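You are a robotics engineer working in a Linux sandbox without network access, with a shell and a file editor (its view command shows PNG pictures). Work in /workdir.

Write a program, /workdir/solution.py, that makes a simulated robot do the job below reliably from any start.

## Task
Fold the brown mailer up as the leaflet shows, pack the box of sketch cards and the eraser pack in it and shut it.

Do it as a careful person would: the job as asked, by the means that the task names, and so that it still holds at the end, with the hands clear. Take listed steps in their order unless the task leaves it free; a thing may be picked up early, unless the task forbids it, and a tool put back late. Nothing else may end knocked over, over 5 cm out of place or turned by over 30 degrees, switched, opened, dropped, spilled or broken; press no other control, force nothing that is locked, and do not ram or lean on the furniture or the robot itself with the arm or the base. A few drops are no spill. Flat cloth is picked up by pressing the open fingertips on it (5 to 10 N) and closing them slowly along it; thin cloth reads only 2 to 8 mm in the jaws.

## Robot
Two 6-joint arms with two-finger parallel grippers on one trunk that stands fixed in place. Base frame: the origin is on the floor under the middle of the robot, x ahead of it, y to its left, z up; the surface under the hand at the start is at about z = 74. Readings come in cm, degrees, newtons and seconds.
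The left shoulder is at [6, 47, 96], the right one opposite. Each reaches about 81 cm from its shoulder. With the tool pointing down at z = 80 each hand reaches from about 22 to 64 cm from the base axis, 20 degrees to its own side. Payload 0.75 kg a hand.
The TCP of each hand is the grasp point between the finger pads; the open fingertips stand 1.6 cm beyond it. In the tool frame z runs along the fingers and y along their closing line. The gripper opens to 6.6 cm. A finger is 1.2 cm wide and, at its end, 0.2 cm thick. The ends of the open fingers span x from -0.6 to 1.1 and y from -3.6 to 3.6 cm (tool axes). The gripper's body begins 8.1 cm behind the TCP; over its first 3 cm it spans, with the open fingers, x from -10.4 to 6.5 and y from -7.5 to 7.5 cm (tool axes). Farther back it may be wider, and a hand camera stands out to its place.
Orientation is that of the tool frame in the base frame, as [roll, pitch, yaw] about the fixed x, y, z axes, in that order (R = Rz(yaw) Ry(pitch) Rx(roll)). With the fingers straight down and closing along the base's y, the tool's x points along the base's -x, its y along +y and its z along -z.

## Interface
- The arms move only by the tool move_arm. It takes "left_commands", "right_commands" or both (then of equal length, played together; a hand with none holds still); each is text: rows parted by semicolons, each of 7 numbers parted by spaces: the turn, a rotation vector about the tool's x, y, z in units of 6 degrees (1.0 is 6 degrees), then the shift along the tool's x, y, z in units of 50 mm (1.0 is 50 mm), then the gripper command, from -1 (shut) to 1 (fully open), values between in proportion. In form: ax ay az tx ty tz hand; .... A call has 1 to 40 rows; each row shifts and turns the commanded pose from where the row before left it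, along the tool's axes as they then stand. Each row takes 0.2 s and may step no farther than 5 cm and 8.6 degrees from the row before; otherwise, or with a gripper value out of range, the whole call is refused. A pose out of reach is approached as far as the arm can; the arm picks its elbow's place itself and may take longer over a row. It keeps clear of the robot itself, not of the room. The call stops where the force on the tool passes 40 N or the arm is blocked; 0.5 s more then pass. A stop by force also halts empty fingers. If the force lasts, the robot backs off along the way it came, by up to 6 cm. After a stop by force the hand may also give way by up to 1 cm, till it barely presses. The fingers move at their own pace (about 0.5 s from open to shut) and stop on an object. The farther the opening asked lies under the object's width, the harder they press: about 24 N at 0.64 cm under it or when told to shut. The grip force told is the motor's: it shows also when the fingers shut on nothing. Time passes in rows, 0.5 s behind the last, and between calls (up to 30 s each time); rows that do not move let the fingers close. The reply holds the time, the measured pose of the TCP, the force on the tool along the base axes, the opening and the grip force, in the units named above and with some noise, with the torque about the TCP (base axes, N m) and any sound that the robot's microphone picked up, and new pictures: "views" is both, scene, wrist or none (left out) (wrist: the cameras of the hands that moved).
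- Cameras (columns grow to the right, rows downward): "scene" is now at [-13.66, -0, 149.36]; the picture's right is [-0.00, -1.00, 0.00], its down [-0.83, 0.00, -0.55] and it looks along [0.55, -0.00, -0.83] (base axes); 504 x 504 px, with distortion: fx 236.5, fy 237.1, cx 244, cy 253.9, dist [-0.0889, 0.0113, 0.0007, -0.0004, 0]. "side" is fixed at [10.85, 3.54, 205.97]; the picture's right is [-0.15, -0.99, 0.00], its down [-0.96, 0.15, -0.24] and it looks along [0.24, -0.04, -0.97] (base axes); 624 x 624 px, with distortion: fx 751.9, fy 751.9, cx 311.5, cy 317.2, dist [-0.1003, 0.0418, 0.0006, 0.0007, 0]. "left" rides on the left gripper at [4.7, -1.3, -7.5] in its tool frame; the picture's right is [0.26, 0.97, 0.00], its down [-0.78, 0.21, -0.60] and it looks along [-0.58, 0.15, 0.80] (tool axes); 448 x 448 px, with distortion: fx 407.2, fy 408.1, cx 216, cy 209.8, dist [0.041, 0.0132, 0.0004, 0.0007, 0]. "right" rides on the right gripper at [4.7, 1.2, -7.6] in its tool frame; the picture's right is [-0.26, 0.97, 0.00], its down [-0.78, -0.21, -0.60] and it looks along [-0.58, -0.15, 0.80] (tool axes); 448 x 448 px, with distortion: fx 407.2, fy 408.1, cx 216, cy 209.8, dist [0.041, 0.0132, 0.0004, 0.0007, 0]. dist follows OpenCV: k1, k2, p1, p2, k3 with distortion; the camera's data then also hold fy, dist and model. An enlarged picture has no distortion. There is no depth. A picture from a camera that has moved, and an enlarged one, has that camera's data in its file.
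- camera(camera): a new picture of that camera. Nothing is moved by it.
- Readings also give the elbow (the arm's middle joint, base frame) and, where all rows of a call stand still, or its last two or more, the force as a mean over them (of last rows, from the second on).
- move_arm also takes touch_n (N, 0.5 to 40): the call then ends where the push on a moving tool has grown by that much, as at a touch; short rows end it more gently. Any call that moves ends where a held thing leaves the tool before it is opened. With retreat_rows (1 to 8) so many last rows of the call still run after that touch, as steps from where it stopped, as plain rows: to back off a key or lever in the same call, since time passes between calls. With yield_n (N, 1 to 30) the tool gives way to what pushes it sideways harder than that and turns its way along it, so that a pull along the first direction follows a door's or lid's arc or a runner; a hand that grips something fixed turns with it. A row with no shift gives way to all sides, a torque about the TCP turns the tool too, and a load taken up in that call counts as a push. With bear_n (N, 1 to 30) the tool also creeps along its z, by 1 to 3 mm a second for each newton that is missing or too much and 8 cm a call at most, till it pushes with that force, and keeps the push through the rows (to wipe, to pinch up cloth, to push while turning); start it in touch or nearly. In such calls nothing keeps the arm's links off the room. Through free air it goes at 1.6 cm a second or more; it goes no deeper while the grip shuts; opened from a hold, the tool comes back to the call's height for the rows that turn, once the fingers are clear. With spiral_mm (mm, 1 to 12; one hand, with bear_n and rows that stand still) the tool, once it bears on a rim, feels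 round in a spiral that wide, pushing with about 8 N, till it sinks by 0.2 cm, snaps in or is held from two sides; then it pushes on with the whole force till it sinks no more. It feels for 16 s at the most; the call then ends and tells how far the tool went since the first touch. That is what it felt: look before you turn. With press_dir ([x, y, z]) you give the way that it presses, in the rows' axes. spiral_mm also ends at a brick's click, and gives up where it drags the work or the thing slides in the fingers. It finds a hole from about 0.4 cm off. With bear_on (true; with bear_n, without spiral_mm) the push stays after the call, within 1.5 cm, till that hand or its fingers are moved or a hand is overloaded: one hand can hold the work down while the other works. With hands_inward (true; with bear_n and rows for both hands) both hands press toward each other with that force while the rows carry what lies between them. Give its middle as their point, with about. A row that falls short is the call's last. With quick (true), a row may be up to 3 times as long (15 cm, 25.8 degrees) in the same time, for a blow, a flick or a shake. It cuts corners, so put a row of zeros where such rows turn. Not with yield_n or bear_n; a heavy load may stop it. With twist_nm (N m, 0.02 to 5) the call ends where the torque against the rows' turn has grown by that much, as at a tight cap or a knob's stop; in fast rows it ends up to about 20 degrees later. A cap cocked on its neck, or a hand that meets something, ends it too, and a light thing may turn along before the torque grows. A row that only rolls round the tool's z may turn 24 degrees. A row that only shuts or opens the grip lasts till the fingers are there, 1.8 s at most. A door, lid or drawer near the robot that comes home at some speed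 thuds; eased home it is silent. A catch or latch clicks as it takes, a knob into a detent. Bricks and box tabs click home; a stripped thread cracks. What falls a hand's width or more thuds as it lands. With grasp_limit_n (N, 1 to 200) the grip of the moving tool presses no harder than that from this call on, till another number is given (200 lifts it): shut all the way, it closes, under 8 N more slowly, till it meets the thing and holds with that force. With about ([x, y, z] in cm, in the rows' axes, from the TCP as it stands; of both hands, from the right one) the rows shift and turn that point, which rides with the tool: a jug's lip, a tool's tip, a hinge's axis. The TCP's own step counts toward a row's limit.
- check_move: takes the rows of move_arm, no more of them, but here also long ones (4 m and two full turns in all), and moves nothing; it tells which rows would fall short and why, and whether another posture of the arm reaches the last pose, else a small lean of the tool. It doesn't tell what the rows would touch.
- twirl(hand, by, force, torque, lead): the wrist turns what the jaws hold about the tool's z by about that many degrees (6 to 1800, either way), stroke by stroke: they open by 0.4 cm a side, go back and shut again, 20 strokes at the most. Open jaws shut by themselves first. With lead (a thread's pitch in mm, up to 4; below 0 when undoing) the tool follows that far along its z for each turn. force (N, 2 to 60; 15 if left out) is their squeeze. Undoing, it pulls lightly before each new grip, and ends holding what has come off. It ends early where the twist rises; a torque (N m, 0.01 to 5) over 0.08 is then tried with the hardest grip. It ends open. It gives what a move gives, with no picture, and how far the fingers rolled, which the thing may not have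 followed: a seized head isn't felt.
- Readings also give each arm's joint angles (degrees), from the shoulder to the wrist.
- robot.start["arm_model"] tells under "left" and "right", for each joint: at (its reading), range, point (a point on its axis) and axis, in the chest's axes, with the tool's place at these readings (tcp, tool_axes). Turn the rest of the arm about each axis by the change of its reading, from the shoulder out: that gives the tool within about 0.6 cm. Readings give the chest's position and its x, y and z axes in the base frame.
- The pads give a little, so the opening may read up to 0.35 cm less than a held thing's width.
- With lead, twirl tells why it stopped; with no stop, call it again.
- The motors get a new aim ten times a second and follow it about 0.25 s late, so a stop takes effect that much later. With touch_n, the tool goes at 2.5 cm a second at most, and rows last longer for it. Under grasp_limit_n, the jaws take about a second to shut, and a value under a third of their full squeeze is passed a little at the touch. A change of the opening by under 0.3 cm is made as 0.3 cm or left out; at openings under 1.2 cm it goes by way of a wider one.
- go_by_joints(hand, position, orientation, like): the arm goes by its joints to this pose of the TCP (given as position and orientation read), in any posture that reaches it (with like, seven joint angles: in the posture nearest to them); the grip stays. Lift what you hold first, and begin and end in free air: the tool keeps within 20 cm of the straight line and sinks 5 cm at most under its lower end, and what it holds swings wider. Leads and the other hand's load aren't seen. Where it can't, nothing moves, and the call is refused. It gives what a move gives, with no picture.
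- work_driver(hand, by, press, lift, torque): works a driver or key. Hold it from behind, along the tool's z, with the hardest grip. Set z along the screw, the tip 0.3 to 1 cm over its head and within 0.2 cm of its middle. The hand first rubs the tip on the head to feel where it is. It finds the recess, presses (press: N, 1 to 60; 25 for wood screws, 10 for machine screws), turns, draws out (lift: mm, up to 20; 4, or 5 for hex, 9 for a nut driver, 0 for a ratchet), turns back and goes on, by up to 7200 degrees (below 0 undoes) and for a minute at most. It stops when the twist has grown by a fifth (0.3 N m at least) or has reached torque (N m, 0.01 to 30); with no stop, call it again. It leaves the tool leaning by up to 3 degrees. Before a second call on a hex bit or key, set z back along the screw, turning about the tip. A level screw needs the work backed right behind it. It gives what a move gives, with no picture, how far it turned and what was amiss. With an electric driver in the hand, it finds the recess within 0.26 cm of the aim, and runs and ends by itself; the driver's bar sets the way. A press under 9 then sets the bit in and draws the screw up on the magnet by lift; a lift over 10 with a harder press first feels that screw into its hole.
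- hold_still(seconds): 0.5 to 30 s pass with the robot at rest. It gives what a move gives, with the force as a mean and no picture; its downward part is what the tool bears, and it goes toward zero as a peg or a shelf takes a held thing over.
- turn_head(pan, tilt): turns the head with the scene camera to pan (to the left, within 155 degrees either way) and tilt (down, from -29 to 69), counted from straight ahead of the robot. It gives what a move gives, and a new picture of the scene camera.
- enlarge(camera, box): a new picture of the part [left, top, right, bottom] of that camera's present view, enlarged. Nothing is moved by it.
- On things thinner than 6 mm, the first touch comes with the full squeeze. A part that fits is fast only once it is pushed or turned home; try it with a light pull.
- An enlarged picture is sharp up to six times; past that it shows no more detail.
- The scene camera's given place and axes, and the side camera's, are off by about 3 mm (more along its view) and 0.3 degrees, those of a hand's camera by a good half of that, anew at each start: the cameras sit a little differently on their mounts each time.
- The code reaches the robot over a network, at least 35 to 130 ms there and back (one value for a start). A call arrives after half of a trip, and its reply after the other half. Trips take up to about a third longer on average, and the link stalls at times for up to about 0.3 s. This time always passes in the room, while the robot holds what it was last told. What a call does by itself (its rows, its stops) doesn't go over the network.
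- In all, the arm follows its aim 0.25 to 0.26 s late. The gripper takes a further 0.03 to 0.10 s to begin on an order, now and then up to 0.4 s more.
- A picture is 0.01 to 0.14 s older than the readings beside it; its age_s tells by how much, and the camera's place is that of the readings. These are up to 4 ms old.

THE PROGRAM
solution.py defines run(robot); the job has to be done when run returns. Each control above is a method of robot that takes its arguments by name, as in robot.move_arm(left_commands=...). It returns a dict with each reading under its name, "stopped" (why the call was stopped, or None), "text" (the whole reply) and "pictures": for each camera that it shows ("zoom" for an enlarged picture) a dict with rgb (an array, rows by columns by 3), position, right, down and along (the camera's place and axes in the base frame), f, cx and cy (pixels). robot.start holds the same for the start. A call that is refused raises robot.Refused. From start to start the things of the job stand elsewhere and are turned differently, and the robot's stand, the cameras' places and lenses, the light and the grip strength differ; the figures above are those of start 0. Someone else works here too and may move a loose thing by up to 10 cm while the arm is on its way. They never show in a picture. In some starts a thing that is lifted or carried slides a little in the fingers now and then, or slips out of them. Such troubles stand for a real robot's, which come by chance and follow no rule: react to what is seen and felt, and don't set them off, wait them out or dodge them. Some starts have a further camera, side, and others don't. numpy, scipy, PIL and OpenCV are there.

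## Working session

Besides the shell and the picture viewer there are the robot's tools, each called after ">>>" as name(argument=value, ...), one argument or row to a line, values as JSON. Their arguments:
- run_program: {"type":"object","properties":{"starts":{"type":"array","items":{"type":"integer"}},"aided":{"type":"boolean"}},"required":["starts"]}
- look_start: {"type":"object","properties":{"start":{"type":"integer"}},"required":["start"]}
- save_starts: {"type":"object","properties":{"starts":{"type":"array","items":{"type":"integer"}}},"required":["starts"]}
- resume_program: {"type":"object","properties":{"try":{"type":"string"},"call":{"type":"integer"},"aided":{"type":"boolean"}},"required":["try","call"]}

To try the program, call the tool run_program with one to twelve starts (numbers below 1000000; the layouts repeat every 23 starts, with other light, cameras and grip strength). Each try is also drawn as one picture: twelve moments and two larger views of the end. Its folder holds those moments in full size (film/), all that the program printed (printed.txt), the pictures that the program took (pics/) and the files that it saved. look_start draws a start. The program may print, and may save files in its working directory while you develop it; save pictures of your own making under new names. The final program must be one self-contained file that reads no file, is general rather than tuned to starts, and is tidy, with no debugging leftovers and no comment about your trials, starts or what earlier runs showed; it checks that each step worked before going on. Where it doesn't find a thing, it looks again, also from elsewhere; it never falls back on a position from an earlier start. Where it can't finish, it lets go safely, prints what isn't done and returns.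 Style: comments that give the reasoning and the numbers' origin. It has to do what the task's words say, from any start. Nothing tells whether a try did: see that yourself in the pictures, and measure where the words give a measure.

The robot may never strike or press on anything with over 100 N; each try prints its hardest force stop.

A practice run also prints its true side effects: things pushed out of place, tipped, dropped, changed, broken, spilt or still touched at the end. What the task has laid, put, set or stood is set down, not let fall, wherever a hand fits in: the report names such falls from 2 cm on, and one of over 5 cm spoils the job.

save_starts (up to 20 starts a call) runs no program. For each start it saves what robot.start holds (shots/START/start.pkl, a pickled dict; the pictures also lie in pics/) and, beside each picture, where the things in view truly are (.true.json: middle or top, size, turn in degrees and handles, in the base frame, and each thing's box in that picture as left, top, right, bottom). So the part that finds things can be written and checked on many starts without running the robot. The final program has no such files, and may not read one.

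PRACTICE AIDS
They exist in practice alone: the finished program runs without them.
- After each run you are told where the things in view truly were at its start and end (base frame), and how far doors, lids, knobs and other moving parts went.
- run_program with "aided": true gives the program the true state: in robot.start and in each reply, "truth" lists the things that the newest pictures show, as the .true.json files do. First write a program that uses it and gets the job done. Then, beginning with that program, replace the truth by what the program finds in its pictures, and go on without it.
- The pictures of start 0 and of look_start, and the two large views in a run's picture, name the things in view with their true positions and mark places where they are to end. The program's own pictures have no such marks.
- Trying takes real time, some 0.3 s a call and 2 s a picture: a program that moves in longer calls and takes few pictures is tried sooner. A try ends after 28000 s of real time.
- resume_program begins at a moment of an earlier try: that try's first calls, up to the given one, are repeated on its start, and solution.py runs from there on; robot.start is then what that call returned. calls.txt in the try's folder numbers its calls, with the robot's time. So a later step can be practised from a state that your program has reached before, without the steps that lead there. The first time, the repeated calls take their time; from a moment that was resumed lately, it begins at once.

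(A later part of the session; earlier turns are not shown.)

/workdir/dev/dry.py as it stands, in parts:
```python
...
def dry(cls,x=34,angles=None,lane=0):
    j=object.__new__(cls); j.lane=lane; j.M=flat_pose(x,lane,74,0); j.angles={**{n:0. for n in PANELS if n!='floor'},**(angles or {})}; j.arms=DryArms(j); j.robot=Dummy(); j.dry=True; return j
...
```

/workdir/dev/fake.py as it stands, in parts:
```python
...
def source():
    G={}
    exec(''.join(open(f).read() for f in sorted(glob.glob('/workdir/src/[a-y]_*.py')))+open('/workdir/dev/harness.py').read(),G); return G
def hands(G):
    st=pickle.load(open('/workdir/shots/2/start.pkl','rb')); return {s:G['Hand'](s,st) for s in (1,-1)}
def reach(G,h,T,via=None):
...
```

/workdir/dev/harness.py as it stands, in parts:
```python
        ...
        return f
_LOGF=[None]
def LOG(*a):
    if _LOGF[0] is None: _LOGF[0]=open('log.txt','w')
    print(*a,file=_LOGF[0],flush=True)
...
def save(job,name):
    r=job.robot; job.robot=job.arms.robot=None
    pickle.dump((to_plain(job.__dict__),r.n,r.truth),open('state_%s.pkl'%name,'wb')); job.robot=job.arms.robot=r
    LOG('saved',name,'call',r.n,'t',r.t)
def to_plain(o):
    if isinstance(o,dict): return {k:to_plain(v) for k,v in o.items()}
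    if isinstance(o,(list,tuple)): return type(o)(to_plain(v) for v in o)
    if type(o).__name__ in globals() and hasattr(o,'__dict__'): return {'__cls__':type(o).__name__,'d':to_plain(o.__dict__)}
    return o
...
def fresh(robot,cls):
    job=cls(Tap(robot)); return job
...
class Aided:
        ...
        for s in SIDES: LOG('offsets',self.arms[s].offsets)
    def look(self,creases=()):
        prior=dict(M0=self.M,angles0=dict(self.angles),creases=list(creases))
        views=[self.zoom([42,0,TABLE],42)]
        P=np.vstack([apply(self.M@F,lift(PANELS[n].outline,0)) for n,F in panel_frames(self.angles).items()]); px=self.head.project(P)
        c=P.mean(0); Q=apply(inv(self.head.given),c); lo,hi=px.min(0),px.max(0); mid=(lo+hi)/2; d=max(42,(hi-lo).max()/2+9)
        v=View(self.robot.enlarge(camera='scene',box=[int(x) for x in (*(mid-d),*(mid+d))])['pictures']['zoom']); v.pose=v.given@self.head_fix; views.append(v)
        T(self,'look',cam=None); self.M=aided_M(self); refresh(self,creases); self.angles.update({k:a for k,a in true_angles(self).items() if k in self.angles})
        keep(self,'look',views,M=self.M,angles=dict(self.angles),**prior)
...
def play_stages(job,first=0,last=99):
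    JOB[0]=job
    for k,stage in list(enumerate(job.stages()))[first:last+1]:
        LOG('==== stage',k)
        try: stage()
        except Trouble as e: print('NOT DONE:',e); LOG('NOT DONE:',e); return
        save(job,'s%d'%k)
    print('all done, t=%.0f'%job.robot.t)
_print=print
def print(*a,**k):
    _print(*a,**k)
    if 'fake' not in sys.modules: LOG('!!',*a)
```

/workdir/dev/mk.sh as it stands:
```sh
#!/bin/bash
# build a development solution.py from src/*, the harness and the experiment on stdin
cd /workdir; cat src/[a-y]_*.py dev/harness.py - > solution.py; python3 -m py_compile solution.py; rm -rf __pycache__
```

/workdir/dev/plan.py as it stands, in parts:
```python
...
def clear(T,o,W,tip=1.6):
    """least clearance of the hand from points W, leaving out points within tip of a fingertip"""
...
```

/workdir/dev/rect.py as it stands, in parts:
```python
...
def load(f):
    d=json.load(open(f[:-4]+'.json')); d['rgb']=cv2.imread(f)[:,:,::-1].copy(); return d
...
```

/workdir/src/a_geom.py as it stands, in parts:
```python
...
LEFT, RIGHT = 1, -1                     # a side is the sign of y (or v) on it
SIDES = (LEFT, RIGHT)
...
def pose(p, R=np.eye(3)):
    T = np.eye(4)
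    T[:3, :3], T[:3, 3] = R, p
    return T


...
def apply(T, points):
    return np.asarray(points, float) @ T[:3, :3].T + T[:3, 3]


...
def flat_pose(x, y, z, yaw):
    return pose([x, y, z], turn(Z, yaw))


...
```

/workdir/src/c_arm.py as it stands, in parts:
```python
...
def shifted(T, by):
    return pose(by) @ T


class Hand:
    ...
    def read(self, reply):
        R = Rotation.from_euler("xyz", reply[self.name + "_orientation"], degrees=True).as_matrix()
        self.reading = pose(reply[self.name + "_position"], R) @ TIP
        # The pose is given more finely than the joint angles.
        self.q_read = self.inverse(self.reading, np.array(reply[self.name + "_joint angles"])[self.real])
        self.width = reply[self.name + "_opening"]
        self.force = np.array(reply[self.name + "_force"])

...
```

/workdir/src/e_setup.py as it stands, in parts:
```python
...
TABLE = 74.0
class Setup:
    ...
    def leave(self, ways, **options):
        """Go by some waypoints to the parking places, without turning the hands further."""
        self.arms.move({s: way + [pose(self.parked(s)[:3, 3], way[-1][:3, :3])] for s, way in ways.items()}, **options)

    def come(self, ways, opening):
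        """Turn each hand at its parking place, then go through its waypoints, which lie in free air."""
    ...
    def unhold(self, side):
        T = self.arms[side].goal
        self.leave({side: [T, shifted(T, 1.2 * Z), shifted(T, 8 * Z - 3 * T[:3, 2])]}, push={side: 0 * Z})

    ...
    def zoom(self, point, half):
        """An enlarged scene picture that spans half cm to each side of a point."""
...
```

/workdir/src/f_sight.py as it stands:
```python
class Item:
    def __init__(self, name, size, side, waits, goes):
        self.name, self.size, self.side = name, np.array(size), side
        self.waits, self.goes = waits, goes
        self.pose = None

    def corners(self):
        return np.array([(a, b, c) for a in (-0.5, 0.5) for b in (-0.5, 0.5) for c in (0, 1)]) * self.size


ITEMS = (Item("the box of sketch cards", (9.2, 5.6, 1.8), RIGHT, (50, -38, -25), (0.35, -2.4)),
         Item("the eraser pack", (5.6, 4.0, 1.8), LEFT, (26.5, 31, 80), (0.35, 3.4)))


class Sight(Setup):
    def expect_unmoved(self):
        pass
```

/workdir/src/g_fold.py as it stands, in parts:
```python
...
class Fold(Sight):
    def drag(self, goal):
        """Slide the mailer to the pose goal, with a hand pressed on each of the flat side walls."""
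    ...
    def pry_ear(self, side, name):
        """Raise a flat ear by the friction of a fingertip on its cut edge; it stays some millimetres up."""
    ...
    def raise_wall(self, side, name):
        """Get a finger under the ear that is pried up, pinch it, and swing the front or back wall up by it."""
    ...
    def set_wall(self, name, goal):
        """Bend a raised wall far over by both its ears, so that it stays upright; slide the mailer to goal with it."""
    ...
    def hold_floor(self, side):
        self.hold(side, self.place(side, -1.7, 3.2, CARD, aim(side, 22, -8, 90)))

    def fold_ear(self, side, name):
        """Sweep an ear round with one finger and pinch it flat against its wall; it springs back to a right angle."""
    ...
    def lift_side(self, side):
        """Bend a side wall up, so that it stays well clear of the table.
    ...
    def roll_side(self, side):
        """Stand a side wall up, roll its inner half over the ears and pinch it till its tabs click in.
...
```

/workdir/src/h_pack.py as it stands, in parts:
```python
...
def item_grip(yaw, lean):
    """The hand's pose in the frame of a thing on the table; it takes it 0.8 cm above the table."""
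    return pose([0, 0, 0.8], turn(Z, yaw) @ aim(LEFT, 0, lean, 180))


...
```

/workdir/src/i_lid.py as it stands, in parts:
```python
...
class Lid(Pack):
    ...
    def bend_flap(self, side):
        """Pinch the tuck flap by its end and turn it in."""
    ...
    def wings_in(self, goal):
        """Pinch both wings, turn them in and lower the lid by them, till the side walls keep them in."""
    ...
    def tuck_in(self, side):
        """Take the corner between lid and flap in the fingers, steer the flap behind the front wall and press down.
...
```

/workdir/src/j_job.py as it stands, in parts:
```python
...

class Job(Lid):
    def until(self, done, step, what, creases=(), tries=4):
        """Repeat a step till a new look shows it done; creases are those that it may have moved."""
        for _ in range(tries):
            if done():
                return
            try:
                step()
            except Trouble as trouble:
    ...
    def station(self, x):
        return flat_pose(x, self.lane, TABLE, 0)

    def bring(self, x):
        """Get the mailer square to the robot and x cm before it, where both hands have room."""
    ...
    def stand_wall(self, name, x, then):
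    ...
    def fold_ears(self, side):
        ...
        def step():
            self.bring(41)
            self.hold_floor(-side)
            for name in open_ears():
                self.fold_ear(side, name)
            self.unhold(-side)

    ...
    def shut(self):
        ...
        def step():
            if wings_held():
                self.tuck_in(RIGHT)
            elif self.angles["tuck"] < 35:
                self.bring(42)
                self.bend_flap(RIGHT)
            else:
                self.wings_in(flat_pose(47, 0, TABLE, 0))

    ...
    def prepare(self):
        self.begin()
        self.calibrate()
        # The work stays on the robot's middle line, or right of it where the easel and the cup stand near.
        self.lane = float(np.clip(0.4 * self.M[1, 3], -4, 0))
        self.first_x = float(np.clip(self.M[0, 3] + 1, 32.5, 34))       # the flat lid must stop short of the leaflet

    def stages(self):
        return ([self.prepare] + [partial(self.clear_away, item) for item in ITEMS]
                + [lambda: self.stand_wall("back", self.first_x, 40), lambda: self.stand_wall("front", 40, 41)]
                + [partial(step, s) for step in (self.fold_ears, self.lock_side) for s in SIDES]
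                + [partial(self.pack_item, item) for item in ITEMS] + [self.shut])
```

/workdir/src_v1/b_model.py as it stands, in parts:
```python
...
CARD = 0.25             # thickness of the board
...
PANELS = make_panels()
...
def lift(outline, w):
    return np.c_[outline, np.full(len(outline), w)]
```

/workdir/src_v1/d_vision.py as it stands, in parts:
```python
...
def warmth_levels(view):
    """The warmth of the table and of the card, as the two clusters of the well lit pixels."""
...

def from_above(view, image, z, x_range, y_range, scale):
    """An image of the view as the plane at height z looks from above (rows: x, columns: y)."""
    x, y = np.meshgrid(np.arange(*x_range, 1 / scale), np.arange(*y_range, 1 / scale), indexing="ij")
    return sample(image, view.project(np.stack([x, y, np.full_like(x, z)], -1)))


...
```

```bash
cd /workdir && python3 - <<'EOF'
from PIL import Image
import numpy as np, os
o=Image.new('RGB',(1500,1000))
for k,n in enumerate((1,4,5,7,10,11)):
    f='shots/%d/pics/000_side.png'%n
    if not os.path.exists(f): f='shots/%d/pics/000_scene.png'%n; im=Image.open(f).convert('RGB').crop((110,80,390,360))
    else: im=Image.open(f).convert('RGB')
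    im=im.resize((500,500),Image.LANCZOS); im=Image.fromarray((255*(np.asarray(im)/255.)**.75).astype(np.uint8))
    o.paste(im,(k%3*500,k//3*500))
o.save('pics/m.png')
EOF
```

```text
(no output)
```

View /workdir/pics/m.png

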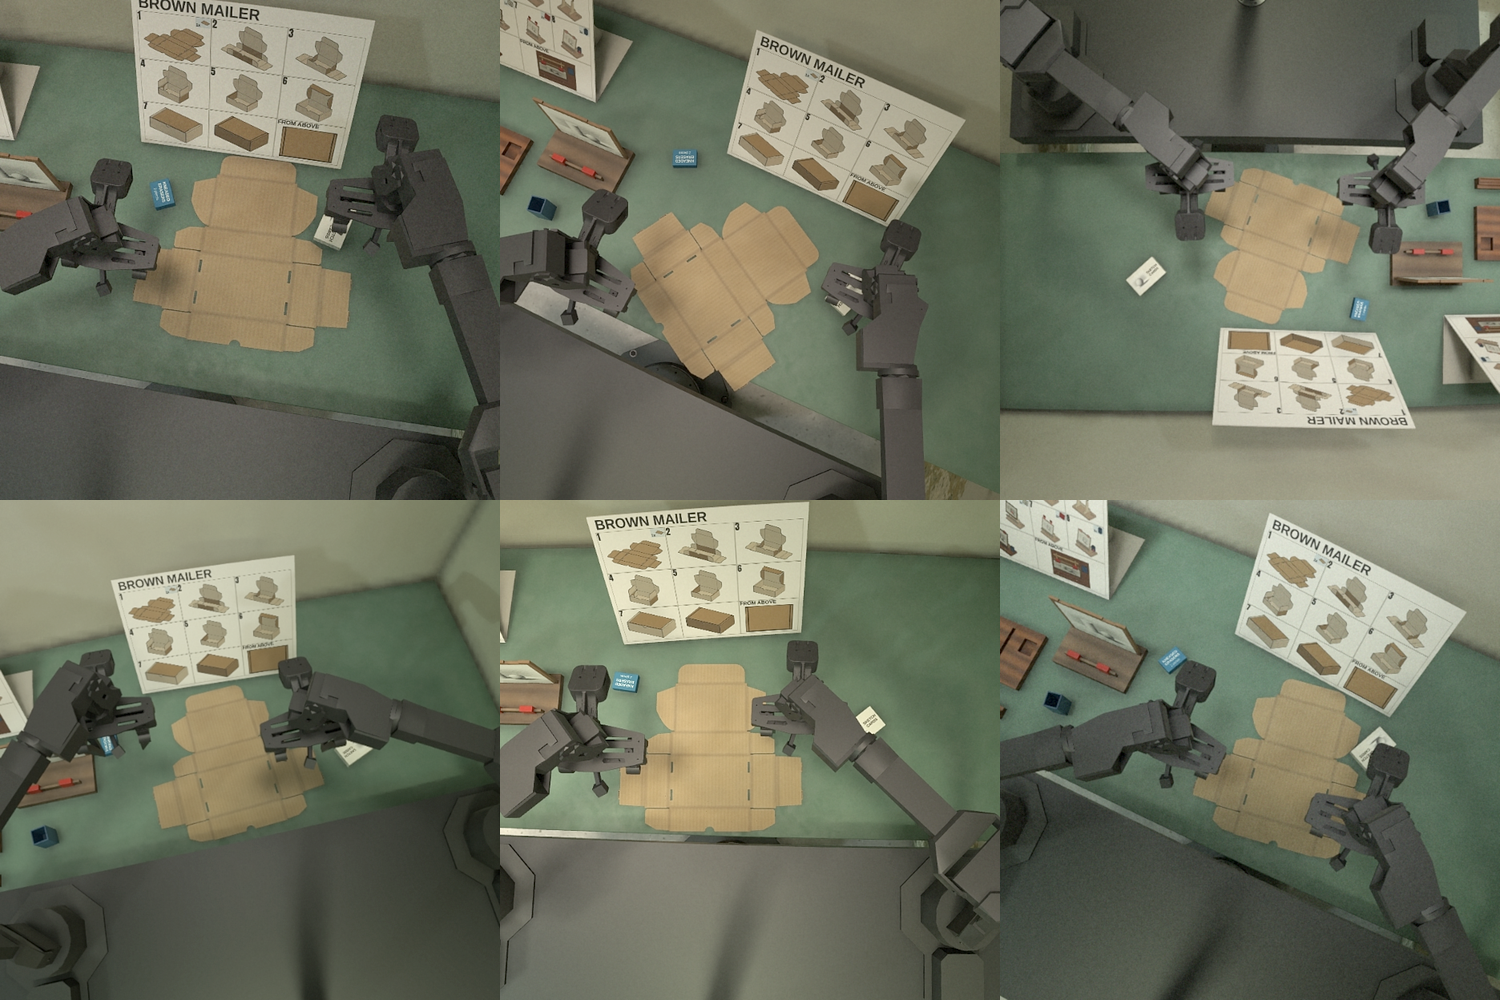

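```bash
cd /workdir && python3 - <<'EOF'
import json,glob
for n in range(12):
    seen={}
    for f in glob.glob('shots/%d/pics/*.true.json'%n):
        for t in json.load(open(f))['things']:
            if 'mailer' not in t['name'] and 'eraser pack' not in t['name'] and 'sketch cards' not in t['name']: seen[t['name']]=t
    print(n,[(k,t.get('centre',t.get('top')),t.get('size'),t.get('yaw')) for k,t in seen.items()])
EOF
cat dev/rect.py
```

```text
0 []
1 []
2 []
3 []
4 []
5 []
6 []
7 []
8 []
9 [('easel base', [40.5, 65.0, 75.0], [24.0, 15.0, 2.0], -90.0), ('pencil ledge', [26.5, 63.0, 75.1], [19.0, 2.9, 2.3], -90.0), ('easel side', [47.5, 85.5, 82.1], [0.9, 12.0, 15.0], -90.0), ('cross rail', [32.5, 89.5, 76.2], [16.0, 0.9, 2.8], -90.0), ('slotted rack', [42.5, 89.5, 74.9], [17.0, 25.0, 1.8], -90.0), ('board clip', [45.8, 42.5, 77.9], [3.0, 1.3, 2.6], -90.0)]
10 []
11 []
import json,numpy as np,cv2,sys
exec(open('/workdir/dev/lib0.py').read())
def load(f):
    d=json.load(open(f[:-4]+'.json')); d['rgb']=cv2.imread(f)[:,:,::-1].copy(); return d
def proj(c,P):
    Q=(P-np.array(c['position']))@np.array([c['right'],c['down'],c['along']]).T
    return np.stack([Q[...,0]/Q[...,2]*c['f']+c['cx'],Q[...,1]/Q[...,2]*c['f']+c['cy']],-1)
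def rect(c,o,ex,ey,xr,yr,s):
    xs=np.arange(xr[0],xr[1],1/s); ys=np.arange(yr[1],yr[0],-1/s)
    X,Y=np.meshgrid(xs,ys); P=np.array(o)+X[...,None]*ex+Y[...,None]*ey
    uv=proj(c,P).astype(np.float32)
    return cv2.remap(c['rgb'],uv[...,0],uv[...,1],cv2.INTER_CUBIC)
def grid(im,xr,yr,s):
    im=im.copy(); ov=im.copy()
    for x in range(int(np.ceil(xr[0])),int(xr[1])+1):
        cv2.line(ov,(int(round((x-xr[0])*s)),0),(int(round((x-xr[0])*s)),im.shape[0]),(255,255,0) if x%5==0 else (255,255,255),1)
        cv2.putText(im,str(x),(int((x-xr[0])*s)+2,12),0,0.4,(255,0,0),1)
    for y in range(int(np.ceil(yr[0])),int(yr[1])+1):
        cv2.line(ov,(0,int(round((yr[1]-y)*s))),(im.shape[1],int(round((yr[1]-y)*s))),(255,255,0) if y%5==0 else (255,255,255),1)
        cv2.putText(im,str(y),(2,int((yr[1]-y)*s)-2),0,0.4,(255,0,0),1)
    return cv2.addWeighted(im,.7,ov,.3,0)
```

```bash
cd /workdir && python3 - <<'EOF'
import sys; sys.path.insert(0,'dev'); import fake,pickle,numpy as np,cv2
G=fake.source(); ims=[]
for n in range(12):
    st=pickle.load(open('shots/%d/start.pkl'%n,'rb')); P=st['pictures']; v=G['View'](P.get('side',P['scene']))
    s=4; im=np.nan_to_num(G['from_above'](v,v.rgb.astype(np.float32),74,(15,80),(-30,62),s))[::-1,::-1]
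    im=(255*(im/255)**.75).astype(np.uint8).copy(); ov=im.copy()
    for x in range(20,80,10): r=im.shape[0]-(x-15)*s; cv2.line(ov,(0,r),(999,r),(255,255,0),1); cv2.putText(im,str(x),(im.shape[1]-20,r-2),0,.35,(255,255,255),1)
    for y in range(-20,61,10): c=im.shape[1]-(y+30)*s; cv2.line(ov,(c,0),(c,999),(255,255,0),1); cv2.putText(im,str(y),(c+1,im.shape[0]-3),0,.35,(255,255,255),1)
    im=cv2.addWeighted(im,.75,ov,.25,0); cv2.putText(im,str(n)+(' side' if 'side' in P else ' scene'),(3,14),0,.5,(255,0,0),2); ims.append(im)
cv2.imwrite('pics/m.png',np.vstack([np.hstack(ims[k:k+4]) for k in (0,4,8)])[...,::-1])
EOF
```

```text
(no output)
```

View /workdir/pics/m.png

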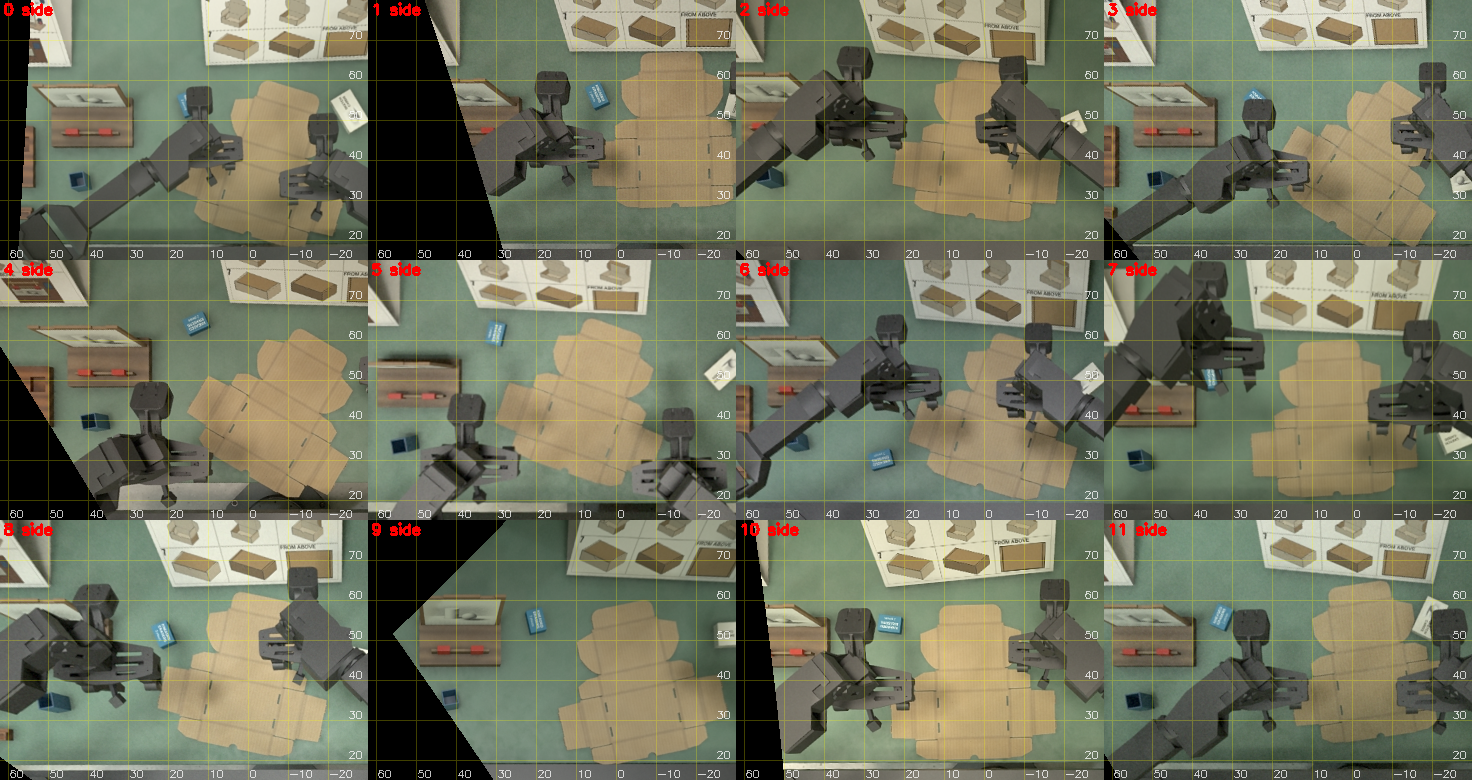

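```bash
cd /workdir && cat > dev/dry_all.py <<'EOF'
def all_steps(lane,x0=34,xs=(40,41,42,47)):
    j=dry(Job,x0,lane=lane)
    j.M=flat_pose(33.2,-1.1,74,-32); j.drag(j.station(x0))
    j.pry_ear(RIGHT,'back'); j.raise_wall(RIGHT,'back'); j.set_wall('back',j.station(xs[0]))
    j.pry_ear(RIGHT,'front'); j.raise_wall(RIGHT,'front'); j.set_wall('front',j.station(xs[1]))
    for s in SIDES: j.hold_floor(-s); j.fold_ear(s,'front'); j.fold_ear(s,'back'); j.unhold(-s)
    for s in SIDES: j.lift_side(s); j.roll_side(s)
    for it in ITEMS:
        T=j.M@pose([*it.goes,CARD])@item_grip(0,PACKING_LEAN); j.come({it.side:[shifted(T,6.5*Z),T]},4)
        j.leave({it.side:[T@pose(-11*Z)]})
    OBST.pop('eraser',0); OBST.pop('cards',0)
    j.M=j.station(xs[2]); j.bend_flap(RIGHT); j.wings_in(flat_pose(xs[3],0,74,0)); j.tuck_in(RIGHT)
EOF
python3 dev/dry.py <<'EOF'
exec(open('/workdir/dev/dry_all.py').read())
ONLY+=['base','board','reach','limit','pitch','jump']
for lane in (-4,-7,-9):
    print('== lane',lane); OBST.clear()
    if lane==-4: OBST.update(base=(flat_pose(49,lane+30+10,74,0),(12,20,2.5)),board=(flat_pose(54,lane+30+10,74,0),(5,19,16)))
    all_steps(lane)
EOF
```

```text
== lane -4
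come:613<set_wall [34] l:base=1.6@32
set_wall:903<all_steps [6] l:base=1.4@2
pinch:625<set_wall [4] l:base=2.2@0
set_wall:909<all_steps [12] l:base=1.7@0 l:board=-0.5@11
swing:899<set_wall [28] l:base=1.7@0 l:board=-0.5@0 l:pitch=13.7@27
swing:899<set_wall [22] l:pitch=13.7@0 l:board=-0.0@21 l:base=1.8@21
set_wall:913<all_steps [4] l:base=1.8@0 l:board=-0.0@0
leave:607<set_wall [10] l:base=0.8@0 l:board=0.1@0
come:613<fold_ear [13] l:board=-0.2@12
sweep:936<fold_ear [25] l:board=-0.4@6
sweep:936<fold_ear [7] l:board=2.4@6
fold_ear:944<all_steps [4] l:board=2.4@0
sweep:936<fold_ear [9] l:board=2.4@0
leave:607<fold_ear [11] l:board=2.0@4
come:613<lift_side [47] l:board=2.0@46 l:base=2.7@46
lift_side:966<all_steps [4] l:base=2.5@0 l:board=2.0@0
lift_side:969<all_steps [6] l:base=2.5@0 l:board=2.0@0
lift_side:970<all_steps [7] l:base=2.7@0 l:board=2.4@0
lift_side:972<all_steps [11] l:board=2.3@10
== lane -7
hold:635<raise_wall [6] l:limit2=9.1@2
leave:607<unhold [16] l:limit2=9.1@0
swing:899<set_wall [28] l:pitch=11.0@27
swing:899<set_wall [22] l:pitch=11.0@0
come:613<hold [32] l:reach=-1.4@27 l:limit2=3.3@30
hold:635<raise_wall [6] l:reach=-0.9@2 l:limit2=2.1@2
leave:607<unhold [16] l:reach=-1.3@4 l:limit2=2.1@0
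come:613<all_steps [64] l:reach=-0.7@60 l:limit2=5.1@62
leave:607<all_steps [14] l:reach=-0.1@0 l:limit2=8.8@0
== lane -9
come:613<hold [34] l:reach=-0.1@29 l:limit2=4.8@32
hold:635<raise_wall [6] l:reach=0.1@2 l:limit2=3.5@2
leave:607<unhold [17] l:reach=0.1@4 l:limit2=3.5@0
swing:899<set_wall [28] l:pitch=9.5@27
swing:899<set_wall [22] l:pitch=9.5@0
come:613<hold [33] l:reach=-3.1@28 l:jump=-33.1@28 l:limit2=-8.5@30
hold:635<raise_wall [6] l:reach=-2.6@2 l:limit2=-11.9@2
leave:607<unhold [16] l:reach=-2.6@4 l:limit2=-11.9@0 l:jump=-26.4@5
swing:899<set_wall [28] l:limit6=8.7@27
swing:899<set_wall [22] l:limit6=8.7@0
roll_side:1010<all_steps [10] l:reach=-0.1@9 l:limit2=9.0@9
roll_side:1010<all_steps [5] l:reach=0.0@0 l:limit2=9.1@0
roll_side:1013<all_steps [2] l:reach=0.3@1 l:limit2=8.7@1
roll_side:1016<all_steps [2] l:reach=0.3@0 l:limit2=8.7@0
roll_side:1017<all_steps [6] l:reach=1.0@0
roll_side:1021<all_steps [8] l:reach=-0.6@5 l:limit2=5.2@5
leave:607<roll_side [12] l:reach=0.3@2
come:613<lift_side [58] l:reach=-0.0@54
lift_side:966<all_steps [4] l:reach=0.6@0
pinch:625<lift_side [4] l:reach=0.8@0
lift_side:970<all_steps [7] l:reach=0.8@2
lift_side:973<all_steps [3] l:reach=0.8@0
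leave:607<lift_side [14] l:reach=-0.0@2
roll_side:1010<all_steps [12] r:limit6=9.6@11
come:613<all_steps [65] l:reach=-2.5@61 l:jump=-26.6@61 l:limit2=-5.5@63
leave:607<all_steps [15] l:reach=-1.9@0 l:limit2=0.0@0 l:jump=-22.6@4
```

```bash
cd /workdir && cat > dev/dry_all.py <<'EOF'
def all_steps(lane,x0=34,xs=(35.5,39,39,41,47)):
    j=dry(Job,x0,lane=lane)
    j.M=flat_pose(33.2,-1.1,74,-32); j.drag(j.station(x0))
    j.pry_ear(RIGHT,'back'); j.raise_wall(RIGHT,'back'); j.set_wall('back',j.station(xs[0])); j.drag(j.station(xs[1]))
    j.pry_ear(RIGHT,'front'); j.raise_wall(RIGHT,'front'); j.set_wall('front',j.station(xs[2]))
    for s in SIDES: j.hold_floor(-s); j.fold_ear(s,'front'); j.fold_ear(s,'back'); j.unhold(-s)
    for s in SIDES: j.lift_side(s); j.roll_side(s)
    for it in ITEMS:
        T=j.M@pose([*it.goes,CARD])@item_grip(0,PACKING_LEAN); j.come({it.side:[shifted(T,6.5*Z),T]},4)
        j.leave({it.side:[T@pose(-11*Z)]})
    OBST.pop('eraser',0); OBST.pop('cards',0)
    j.M=j.station(xs[3]); j.bend_flap(RIGHT); j.wings_in(flat_pose(xs[4],0,74,0)); j.tuck_in(RIGHT)
EOF
python3 dev/dry.py <<'EOF'
exec(open('/workdir/dev/dry_all.py').read())
ONLY+=['base','board','reach','limit','pitch','jump','plate']
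for lane,x in ((-5.5,39),(-5.5,37.5),(0,37.5)):
    print('== lane',lane,x); OBST.clear()
    if lane: OBST.update(base=(flat_pose(49,lane+31+10,74,0),(12,20,2.5)),board=(flat_pose(52.5,lane+31+10,74,0),(3,19,15.5)))
    all_steps(lane,xs=(35.5,x,x,x,47))
EOF
```

```text
== lane -5.5 39
come:613<set_wall [34] l:base=1.6@32
set_wall:903<all_steps [6] l:base=1.5@2
pinch:625<set_wall [4] l:base=2.7@0
set_wall:909<all_steps [4] l:base=2.7@3 l:board=2.7@3
swing:899<set_wall [28] l:base=2.7@0 l:board=2.7@0 l:pitch=12.4@27
swing:899<set_wall [22] l:pitch=12.4@0 l:base=2.8@21
set_wall:913<all_steps [4] l:base=2.8@0
leave:607<set_wall [10] l:base=0.8@0
come:613<hold [32] l:reach=0.4@27 l:limit2=9.6@30
hold:635<raise_wall [6] l:reach=0.9@2 l:limit2=8.4@2
leave:607<unhold [16] l:reach=0.5@4 l:limit2=8.4@0
come:613<fold_ear [13] l:board=0.6@12
sweep:936<fold_ear [25] l:board=0.5@0
leave:607<wings_in [10] l:plate/wrist=-1.1@0 r:plate/wrist=-1.1@0
come:613<hold_rim [36] l:board=2.9@34
hold_rim:1182<tuck_in [8] l:board=2.9@0
leave:607<unhold [12] l:board=2.9@0
== lane -5.5 37.5
come:613<set_wall [34] l:base=1.6@32
set_wall:903<all_steps [6] l:base=1.5@2
pinch:625<set_wall [4] l:base=2.7@0
set_wall:909<all_steps [4] l:base=2.7@3 l:board=2.7@3
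swing:899<set_wall [28] l:base=2.7@0 l:board=2.7@0 l:pitch=12.4@27
swing:899<set_wall [22] l:pitch=12.4@0 l:base=2.8@21
set_wall:913<all_steps [4] l:base=2.8@0
leave:607<set_wall [10] l:base=0.8@0
raise_wall:862<all_steps [31] r:plate/cam=0.6@22
raise_wall:870<all_steps [7] r:plate/cam=1.0@0
sweep:936<fold_ear [25] l:plate/rail=1.0@2
come:613<fold_ear [12] l:board=1.0@10
sweep:936<fold_ear [25] l:board=1.0@4
sweep:936<fold_ear [25] r:plate/rail=1.0@2
leave:607<wings_in [10] l:plate/wrist=-1.1@0 r:plate/wrist=-1.1@0
come:613<hold_rim [36] l:board=2.9@34
hold_rim:1182<tuck_in [8] l:board=2.9@0
leave:607<unhold [12] l:board=2.9@0
== lane 0 37.5
raise_wall:862<all_steps [31] r:plate/cam=0.6@22
raise_wall:870<all_steps [7] r:plate/cam=1.0@0
sweep:936<fold_ear [25] l:plate/rail=1.0@2
sweep:936<fold_ear [25] r:plate/rail=1.0@2
bend_flap:1198<all_steps [38] r:limit4=4.7@30
leave:607<wings_in [10] l:plate/wrist=-1.1@0 r:plate/wrist=-1.1@0
```

```bash
cd /workdir && python3 - <<'EOF'
p='src/f_sight.py'; s=open(p).read()
s+='''
    def free_width(self):
        """How far to the left the table is clear of the wooden easel that stands beside the work."""
        view = self.zoom([44, 12, TABLE], 30)
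        low, high = warmth_levels(view)
        x_range, y_range, scale = (40, 57), (15, 45), 4
        wood = (from_above(view, view.warm, TABLE, x_range, y_range, scale) > low + 0.75 * (high - low)).astype(np.uint8)
        for panel in PANELS.values():
            px = (apply(self.M, lift(panel.outline, 0))[:, :2] - [x_range[0], y_range[0]])[:, ::-1] * scale
            cv2.fillPoly(wood, [px.astype(np.int32)], 0)
        columns = np.flatnonzero(cv2.erode(wood, np.ones((7, 7))).any(0))
        return y_range[0] + (columns[0] - 3) / scale if len(columns) else y_range[1]
'''
open(p,'w').write(s)
p='src/j_job.py'; s=open(p).read()
s=s.replace("self.bring(41)","self.bring(WORK_X)").replace("self.bring(42)","self.bring(WORK_X)").replace("flat_pose(47, 0, TABLE, 0)","flat_pose(48, 0, TABLE, 0)")
s=s.replace("class Job(Lid):","WORK_X = 39.5           # here the hands clear both the robot's plate and the easel\n\n\nclass Job(Lid):")
s=s.replace('self.stand_wall("back", self.first_x, 40), lambda: self.stand_wall("front", 40, 41)]','self.stand_wall("back", self.first_x, 35.5), lambda: self.stand_wall("front", WORK_X, WORK_X)]')
s=s.replace("float(np.clip(0.4 * self.M[1, 3], -4, 0))","float(np.clip(self.free_width() - 34, -5.5, 0))")
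open(p,'w').write(s)
p='dev/harness.py'; s=open(p).read()
s=s.replace("    def look(self,creases=()):","    def free_width(self):\n        y=super().free_width(); LOG('free width',y); return y\n    def look(self,creases=()):")
open(p,'w').write(s)
EOF
dev/mk.sh <<'EOF'
class J(Aided,Job): pass
def run(robot): play_stages(fresh(robot,J))
EOF
```

```text
(no output)
```

>>> run_program(
  starts=[0],
  aided=true,
)

```text
start 0: the program crashed; ended at 0 s after 0 calls; force stops 0; side effects: none; picture: runs/052_start0/film.png
truly, at the start (base frame, cm): brown mailer middle [31.8, -3.1, 74.1], turned -107.0 degrees; box of sketch cards middle [51.7, -25.3, 74.9], turned 31.0 degrees; brown mailer inside top [32.2, -3.2, 74.3], turned -107.0 degrees; eraser pack middle [53.6, 14.7, 74.9], turned -160.0 degrees; brown mailer left outer wall middle [35.3, 8.4, 74.1], turned to -0.0 degrees (shut 90.0, open 0.0); brown mailer left wall top middle [36.1, 11.2, 74.1], turned to 0.0 degrees (shut 90.0, open 0.0); brown mailer left inner wall middle [37.0, 14.0, 74.1], turned to 0.0 degrees (shut 90.0, open 0.0); brown mailer left front ear middle [27.1, 10.4, 74.1], turned to -0.0 degrees (shut 90.0, open 0.0); brown mailer left back ear middle [43.2, 5.5, 74.1], turned to 0.0 degrees (shut 90.0, open 0.0); brown mailer front wall middle [23.6, -0.7, 74.1], turned to 0.0 degrees (shut 90.0, open 0.0); brown mailer back wall middle [40.0, -5.6, 74.1], turned to -0.0 degrees (shut 90.0, open 0.0); brown mailer left lid wing middle [51.1, 1.6, 74.1], turned to 0.0 degrees (shut 90.0, open 0.0); brown mailer right outer wall middle [28.3, -14.6, 74.1], turned to -0.0 degrees (shut 90.0, open 0.0); brown mailer right wall top middle [27.5, -17.5, 74.1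], turned to 0.0 degrees (shut 90.0, open 0.0); brown mailer right front ear middle [20.4, -11.8, 74.1], turned to -0.0 degrees (shut 90.0, open 0.0); brown mailer lid middle [48.0, -8.0, 74.1], turned to -0.0 degrees (shut 90.0, open 0.0)
truly, at the end (base frame, cm): brown mailer middle [31.8, -3.1, 74.1], turned -107.0 degrees; box of sketch cards middle [51.7, -25.3, 74.9], turned 31.0 degrees; brown mailer inside top [32.2, -3.2, 74.3], turned -107.0 degrees; eraser pack middle [53.6, 14.7, 74.9], turned -160.0 degrees; brown mailer left outer wall middle [35.3, 8.4, 74.1], turned to -0.0 degrees (shut 90.0, open 0.0); brown mailer left wall top middle [36.1, 11.2, 74.1], turned to 0.0 degrees (shut 90.0, open 0.0); brown mailer left inner wall middle [37.0, 14.0, 74.1], turned to 0.0 degrees (shut 90.0, open 0.0); brown mailer left front ear middle [27.1, 10.4, 74.1], turned to -0.0 degrees (shut 90.0, open 0.0); brown mailer left back ear middle [43.2, 5.5, 74.1], turned to 0.0 degrees (shut 90.0, open 0.0); brown mailer front wall middle [23.6, -0.7, 74.1], turned to 0.0 degrees (shut 90.0, open 0.0); brown mailer back wall middle [40.0, -5.6, 74.1], turned to -0.0 degrees (shut 90.0, open 0.0); brown mailer left lid wing middle [51.1, 1.6, 74.1], turned to 0.0 degrees (shut 90.0, open 0.0); brown mailer right outer wall middle [28.3, -14.6, 74.1], turned to -0.0 degrees (shut 90.0, open 0.0); brown mailer right wall top middle [27.5, -17.5, 74.1], turned to 0.0 degrees (shut 90.0, open 0.0); brown mailer right front ear middle [20.4, -11.8, 74.1], turned to -0.0 degrees (shut 90.0, open 0.0); brown mailer lid middle [48.0, -8.0, 74.1], turned to -0.0 degrees (shut 90.0, open 0.0)
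truly, parts that move: brown mailer left outer wall turns from 90 (shut) to 0 (open) degrees: -0 at the start, -0 to -0 on the way, -0 at the end; brown mailer left wall top turns from 90 (shut) to 0 (open) degrees: 0 at the start, 0 to 0 on the way, 0 at the end; brown mailer left inner wall turns from 90 (shut) to 0 (open) degrees: 0 at the start, 0 to 0 on the way, 0 at the end; brown mailer left front ear turns from 90 (shut) to 0 (open) degrees: -0 at the start, -0 to -0 on the way, -0 at the end; brown mailer left back ear turns from 90 (shut) to 0 (open) degrees: 0 at the start, 0 to 0 on the way, 0 at the end; brown mailer front wall turns from 90 (shut) to 0 (open) degrees: 0 at the start, 0 to 0 on the way, 0 at the end; brown mailer back wall turns from 90 (shut) to 0 (open) degrees: -0 at the start, -0 to -0 on the way, -0 at the end; brown mailer left lid wing turns from 90 (shut) to 0 (open) degrees: 0 at the start, 0 to 0 on the way, 0 at the end
                                  ~~~^^^^^^^^^
  File "solution.py", line 1455, in LOG
    print(*a,file=_LOGF[0],flush=True)
    ~~~~~^^^^^^^^^^^^^^^^^^^^^^^^^^^^^
  File "solution.py", line 1579, in print
    if 'fake' not in sys.modules: LOG('!!',*a)
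                                  ~~~^^^^^^^^^
  File "solution.py", line 1455, in LOG
    print(*a,file=_LOGF[0],flush=True)
    ~~~~~^^^^^^^^^^^^^^^^^^^^^^^^^^^^^
  File "solution.py", line 1579, in print
    if 'fake' not in sys.modules: LOG('!!',*a)
                                  ~~~^^^^^^^^^
  File "solution.py", line 1455, in LOG
    print(*a,file=_LOGF[0],flush=True)
    ~~~~~^^^^^^^^^^^^^^^^^^^^^^^^^^^^^
  File "solution.py", line 1579, in print
    if 'fake' not in sys.modules: LOG('!!',*a)
                                  ~~~^^^^^^^^^
  File "solution.py", line 1455, in LOG
    print(*a,file=_LOGF[0],flush=True)
    ~~~~~^^^^^^^^^^^^^^^^^^^^^^^^^^^^^
  File "solution.py", line 1579, in print
    if 'fake' not in sys.modules: LOG('!!',*a)
                                  ~~~^^^^^^^^^
  File "solution.py", line 1455, in LOG
    print(*a,file=_LOGF[0],flush=True)
    ~~~~~^^^^^^^^^^^^^^^^^^^^^^^^^^^^^
  File "solution.py", line 1579, in print
    if 'fake' not in sys.modules: LOG('!!',*a)
                                  ~~~^^^^^^^^^
  File "solution.py", line 1455, in LOG
    print(*a,file=_LOGF[0],flush=True)
    ~~~~~^^^^^^^^^^^^^^^^^^^^^^^^^^^^^
  File "solution.py", line 1579, in print
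    if 'fake' not in sys.modules: LOG('!!',*a)
                                  ~~~^^^^^^^^^
  File "solution.py", line 1455, in LOG
    print(*a,file=_LOGF[0],flush=True)
    ~~~~~^^^^^^^^^^^^^^^^^^^^^^^^^^^^^
  File "solution.py", line 1579, in print
    if 'fake' not in sys.modules: LOG('!!',*a)
                                  ~~~^^^^^^^^^
  File "solution.py", line 1455, in LOG
    print(*a,file=_LOGF[0],flush=True)
    ~~~~~^^^^^^^^^^^^^^^^^^^^^^^^^^^^^
  File "solution.py", line 1579, in print
    if 'fake' not in sys.modules: LOG('!!',*a)
                                  ~~~^^^^^^^^^
  File "solution.py", line 1455, in LOG
    print(*a,file=_LOGF[0],flush=True)
    ~~~~~^^^^^^^^^^^^^^^^^^^^^^^^^^^^^
  File "solution.py", line 1579, in print
    if 'fake' not in sys.modules: LOG('!!',*a)
                                  ~~~^^^^^^^^^
  File "solution.py", line 1455, in LOG
    print(*a,file=_LOGF[0],flush=True)
    ~~~~~^^^^^^^^^^^^^^^^^^^^^^^^^^^^^
RecursionError: maximum recursion depth exceeded
```

```bash
cd /workdir && sed -i 's/    print(\*a,file=_LOGF\[0\],flush=True)/    _print(*a,file=_LOGF[0],flush=True)/; s/^_print=print$//; s/^_LOGF=\[None\]/_LOGF=[None]; _print=print/' dev/harness.py && dev/mk.sh <<'EOF'
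class J(Aided,Job): pass
def run(robot): play_stages(fresh(robot,J))
EOF
python3 - <<'EOF'
import pickle
G={'__name__':'x'}; exec(open('/workdir/solution.py').read(),G)
import os; os.chdir('/tmp')
class R:
    start=pickle.load(open('/workdir/shots/2/start.pkl','rb')); Refused=KeyError
    def move_arm(s,**k): return dict(s.start,stopped=None)
try: G['run'](R())
except Exception as e: print(repr(e))
EOF
```

```text
AttributeError("'R' object has no attribute 'turn_head'")
```

>>> run_program(
  starts=[0],
  aided=true,
)

```text
start 0: the program ran to its end; ended at 775 s after 359 calls; force stops 0; side effects: none; picture: runs/053_start0/film.png
truly, at the start (base frame, cm): brown mailer middle [31.8, -3.1, 74.1], turned -107.0 degrees; box of sketch cards middle [51.7, -25.3, 74.9], turned 31.0 degrees; brown mailer inside top [32.2, -3.2, 74.3], turned -107.0 degrees; eraser pack middle [53.6, 14.7, 74.9], turned -160.0 degrees; brown mailer left outer wall middle [35.3, 8.4, 74.1], turned to -0.0 degrees (shut 90.0, open 0.0); brown mailer left wall top middle [36.1, 11.2, 74.1], turned to 0.0 degrees (shut 90.0, open 0.0); brown mailer left inner wall middle [37.0, 14.0, 74.1], turned to 0.0 degrees (shut 90.0, open 0.0); brown mailer left front ear middle [27.1, 10.4, 74.1], turned to -0.0 degrees (shut 90.0, open 0.0); brown mailer left back ear middle [43.2, 5.5, 74.1], turned to 0.0 degrees (shut 90.0, open 0.0); brown mailer front wall middle [23.6, -0.7, 74.1], turned to 0.0 degrees (shut 90.0, open 0.0); brown mailer back wall middle [40.0, -5.6, 74.1], turned to -0.0 degrees (shut 90.0, open 0.0); brown mailer left lid wing middle [51.1, 1.6, 74.1], turned to 0.0 degrees (shut 90.0, open 0.0); brown mailer right outer wall middle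 [28.3, -14.6, 74.1], turned to -0.0 degrees (shut 90.0, open 0.0); brown mailer right wall top middle [27.5, -17.5, 74.1], turned to 0.0 degrees (shut 90.0, open 0.0); brown mailer right front ear middle [20.4, -11.8, 74.1], turned to -0.0 degrees (shut 90.0, open 0.0); brown mailer lid middle [48.0, -8.0, 74.1], turned to -0.0 degrees (shut 90.0, open 0.0)
truly, at the end (base frame, cm): brown mailer middle [40.4, -5.0, 74.1], turned -91.0 degrees; box of sketch cards middle [40.9, -7.6, 75.2], turned -1.0 degrees; brown mailer inside top [40.8, -5.0, 74.3], turned -91.0 degrees; eraser pack middle [26.6, 25.4, 74.9], turned 80.0 degrees; brown mailer right lid wing middle [46.2, -15.2, 85.3], turned to -0.0 degrees (shut 90.0, open 0.0); brown mailer right wall top middle [40.2, -14.0, 79.5], turned to 79.8 degrees (shut 90.0, open 0.0); brown mailer tuck flap middle [46.4, -5.1, 93.2], turned to 0.0 degrees (shut 90.0, open 0.0); board clip middle [45.8, 34.5, 77.9], turned -90.0 degrees; brown mailer right front ear middle [36.9, -13.9, 76.7], turned to 89.5 degrees (shut 90.0, open 0.0); stump cup middle [34.0, 41.0, 77.0], turned -80.0 degrees; brown mailer right outer wall middle [40.2, -14.3, 76.8], turned to 89.6 degrees (shut 90.0, open 0.0); brown mailer right inner wall middle [40.3, -13.6, 77.0], turned to 99.3 degrees (shut 90.0, open 0.0); brown mailer right back ear middle [43.6, -14.0, 76.7], turned to 89.5 degrees (shut 90.0, open 0.0); drawing board middle [53.0, 38.5, 82.2], turned -90.0 degrees; brown mailer lid middle [46.4, -5.1, 85.2], turned to 0.5 degrees (shut 90.0, open 0.0); brown mailer left lid wing middle [46.5, 5.1, 85.3], turned to 0.2 degrees (shut 90.0, open 0.0)
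truly, parts that move: brown mailer left outer wall turns from 90 (shut) to 0 (open) degrees: -0 at the start, -0.1 to 90.5 on the way, 89.6 at the end; brown mailer left wall top turns from 90 (shut) to 0 (open) degrees: 0 at the start, 0 to 99 on the way, 79.5 at the end; brown mailer left inner wall turns from 90 (shut) to 0 (open) degrees: 0 at the start, 0 to 110.7 on the way, 99.6 at the end; brown mailer left front ear turns from 90 (shut) to 0 (open) degrees: -0 at the start, -45.7 to 172 on the way, 89.5 at the end; brown mailer left back ear turns from 90 (shut) to 0 (open) degrees: 0 at the start, -47.2 to 172 on the way, 89.5 at the end; brown mailer front wall turns from 90 (shut) to 0 (open) degrees: 0 at the start, 0 to 153.4 on the way, 89.9 at the end; brown mailer back wall turns from 90 (shut) to 0 (open) degrees: -0 at the start, -0 to 153.3 on the way, 89.3 at the end; brown mailer left lid wing turns from 90 (shut) to 0 (open) degrees: 0 at the start, 0 to 0.2 on the way, 0.2 at the end
packing the eraser pack: the eraser pack was not gripped
NOT DONE: packing the eraser pack
```

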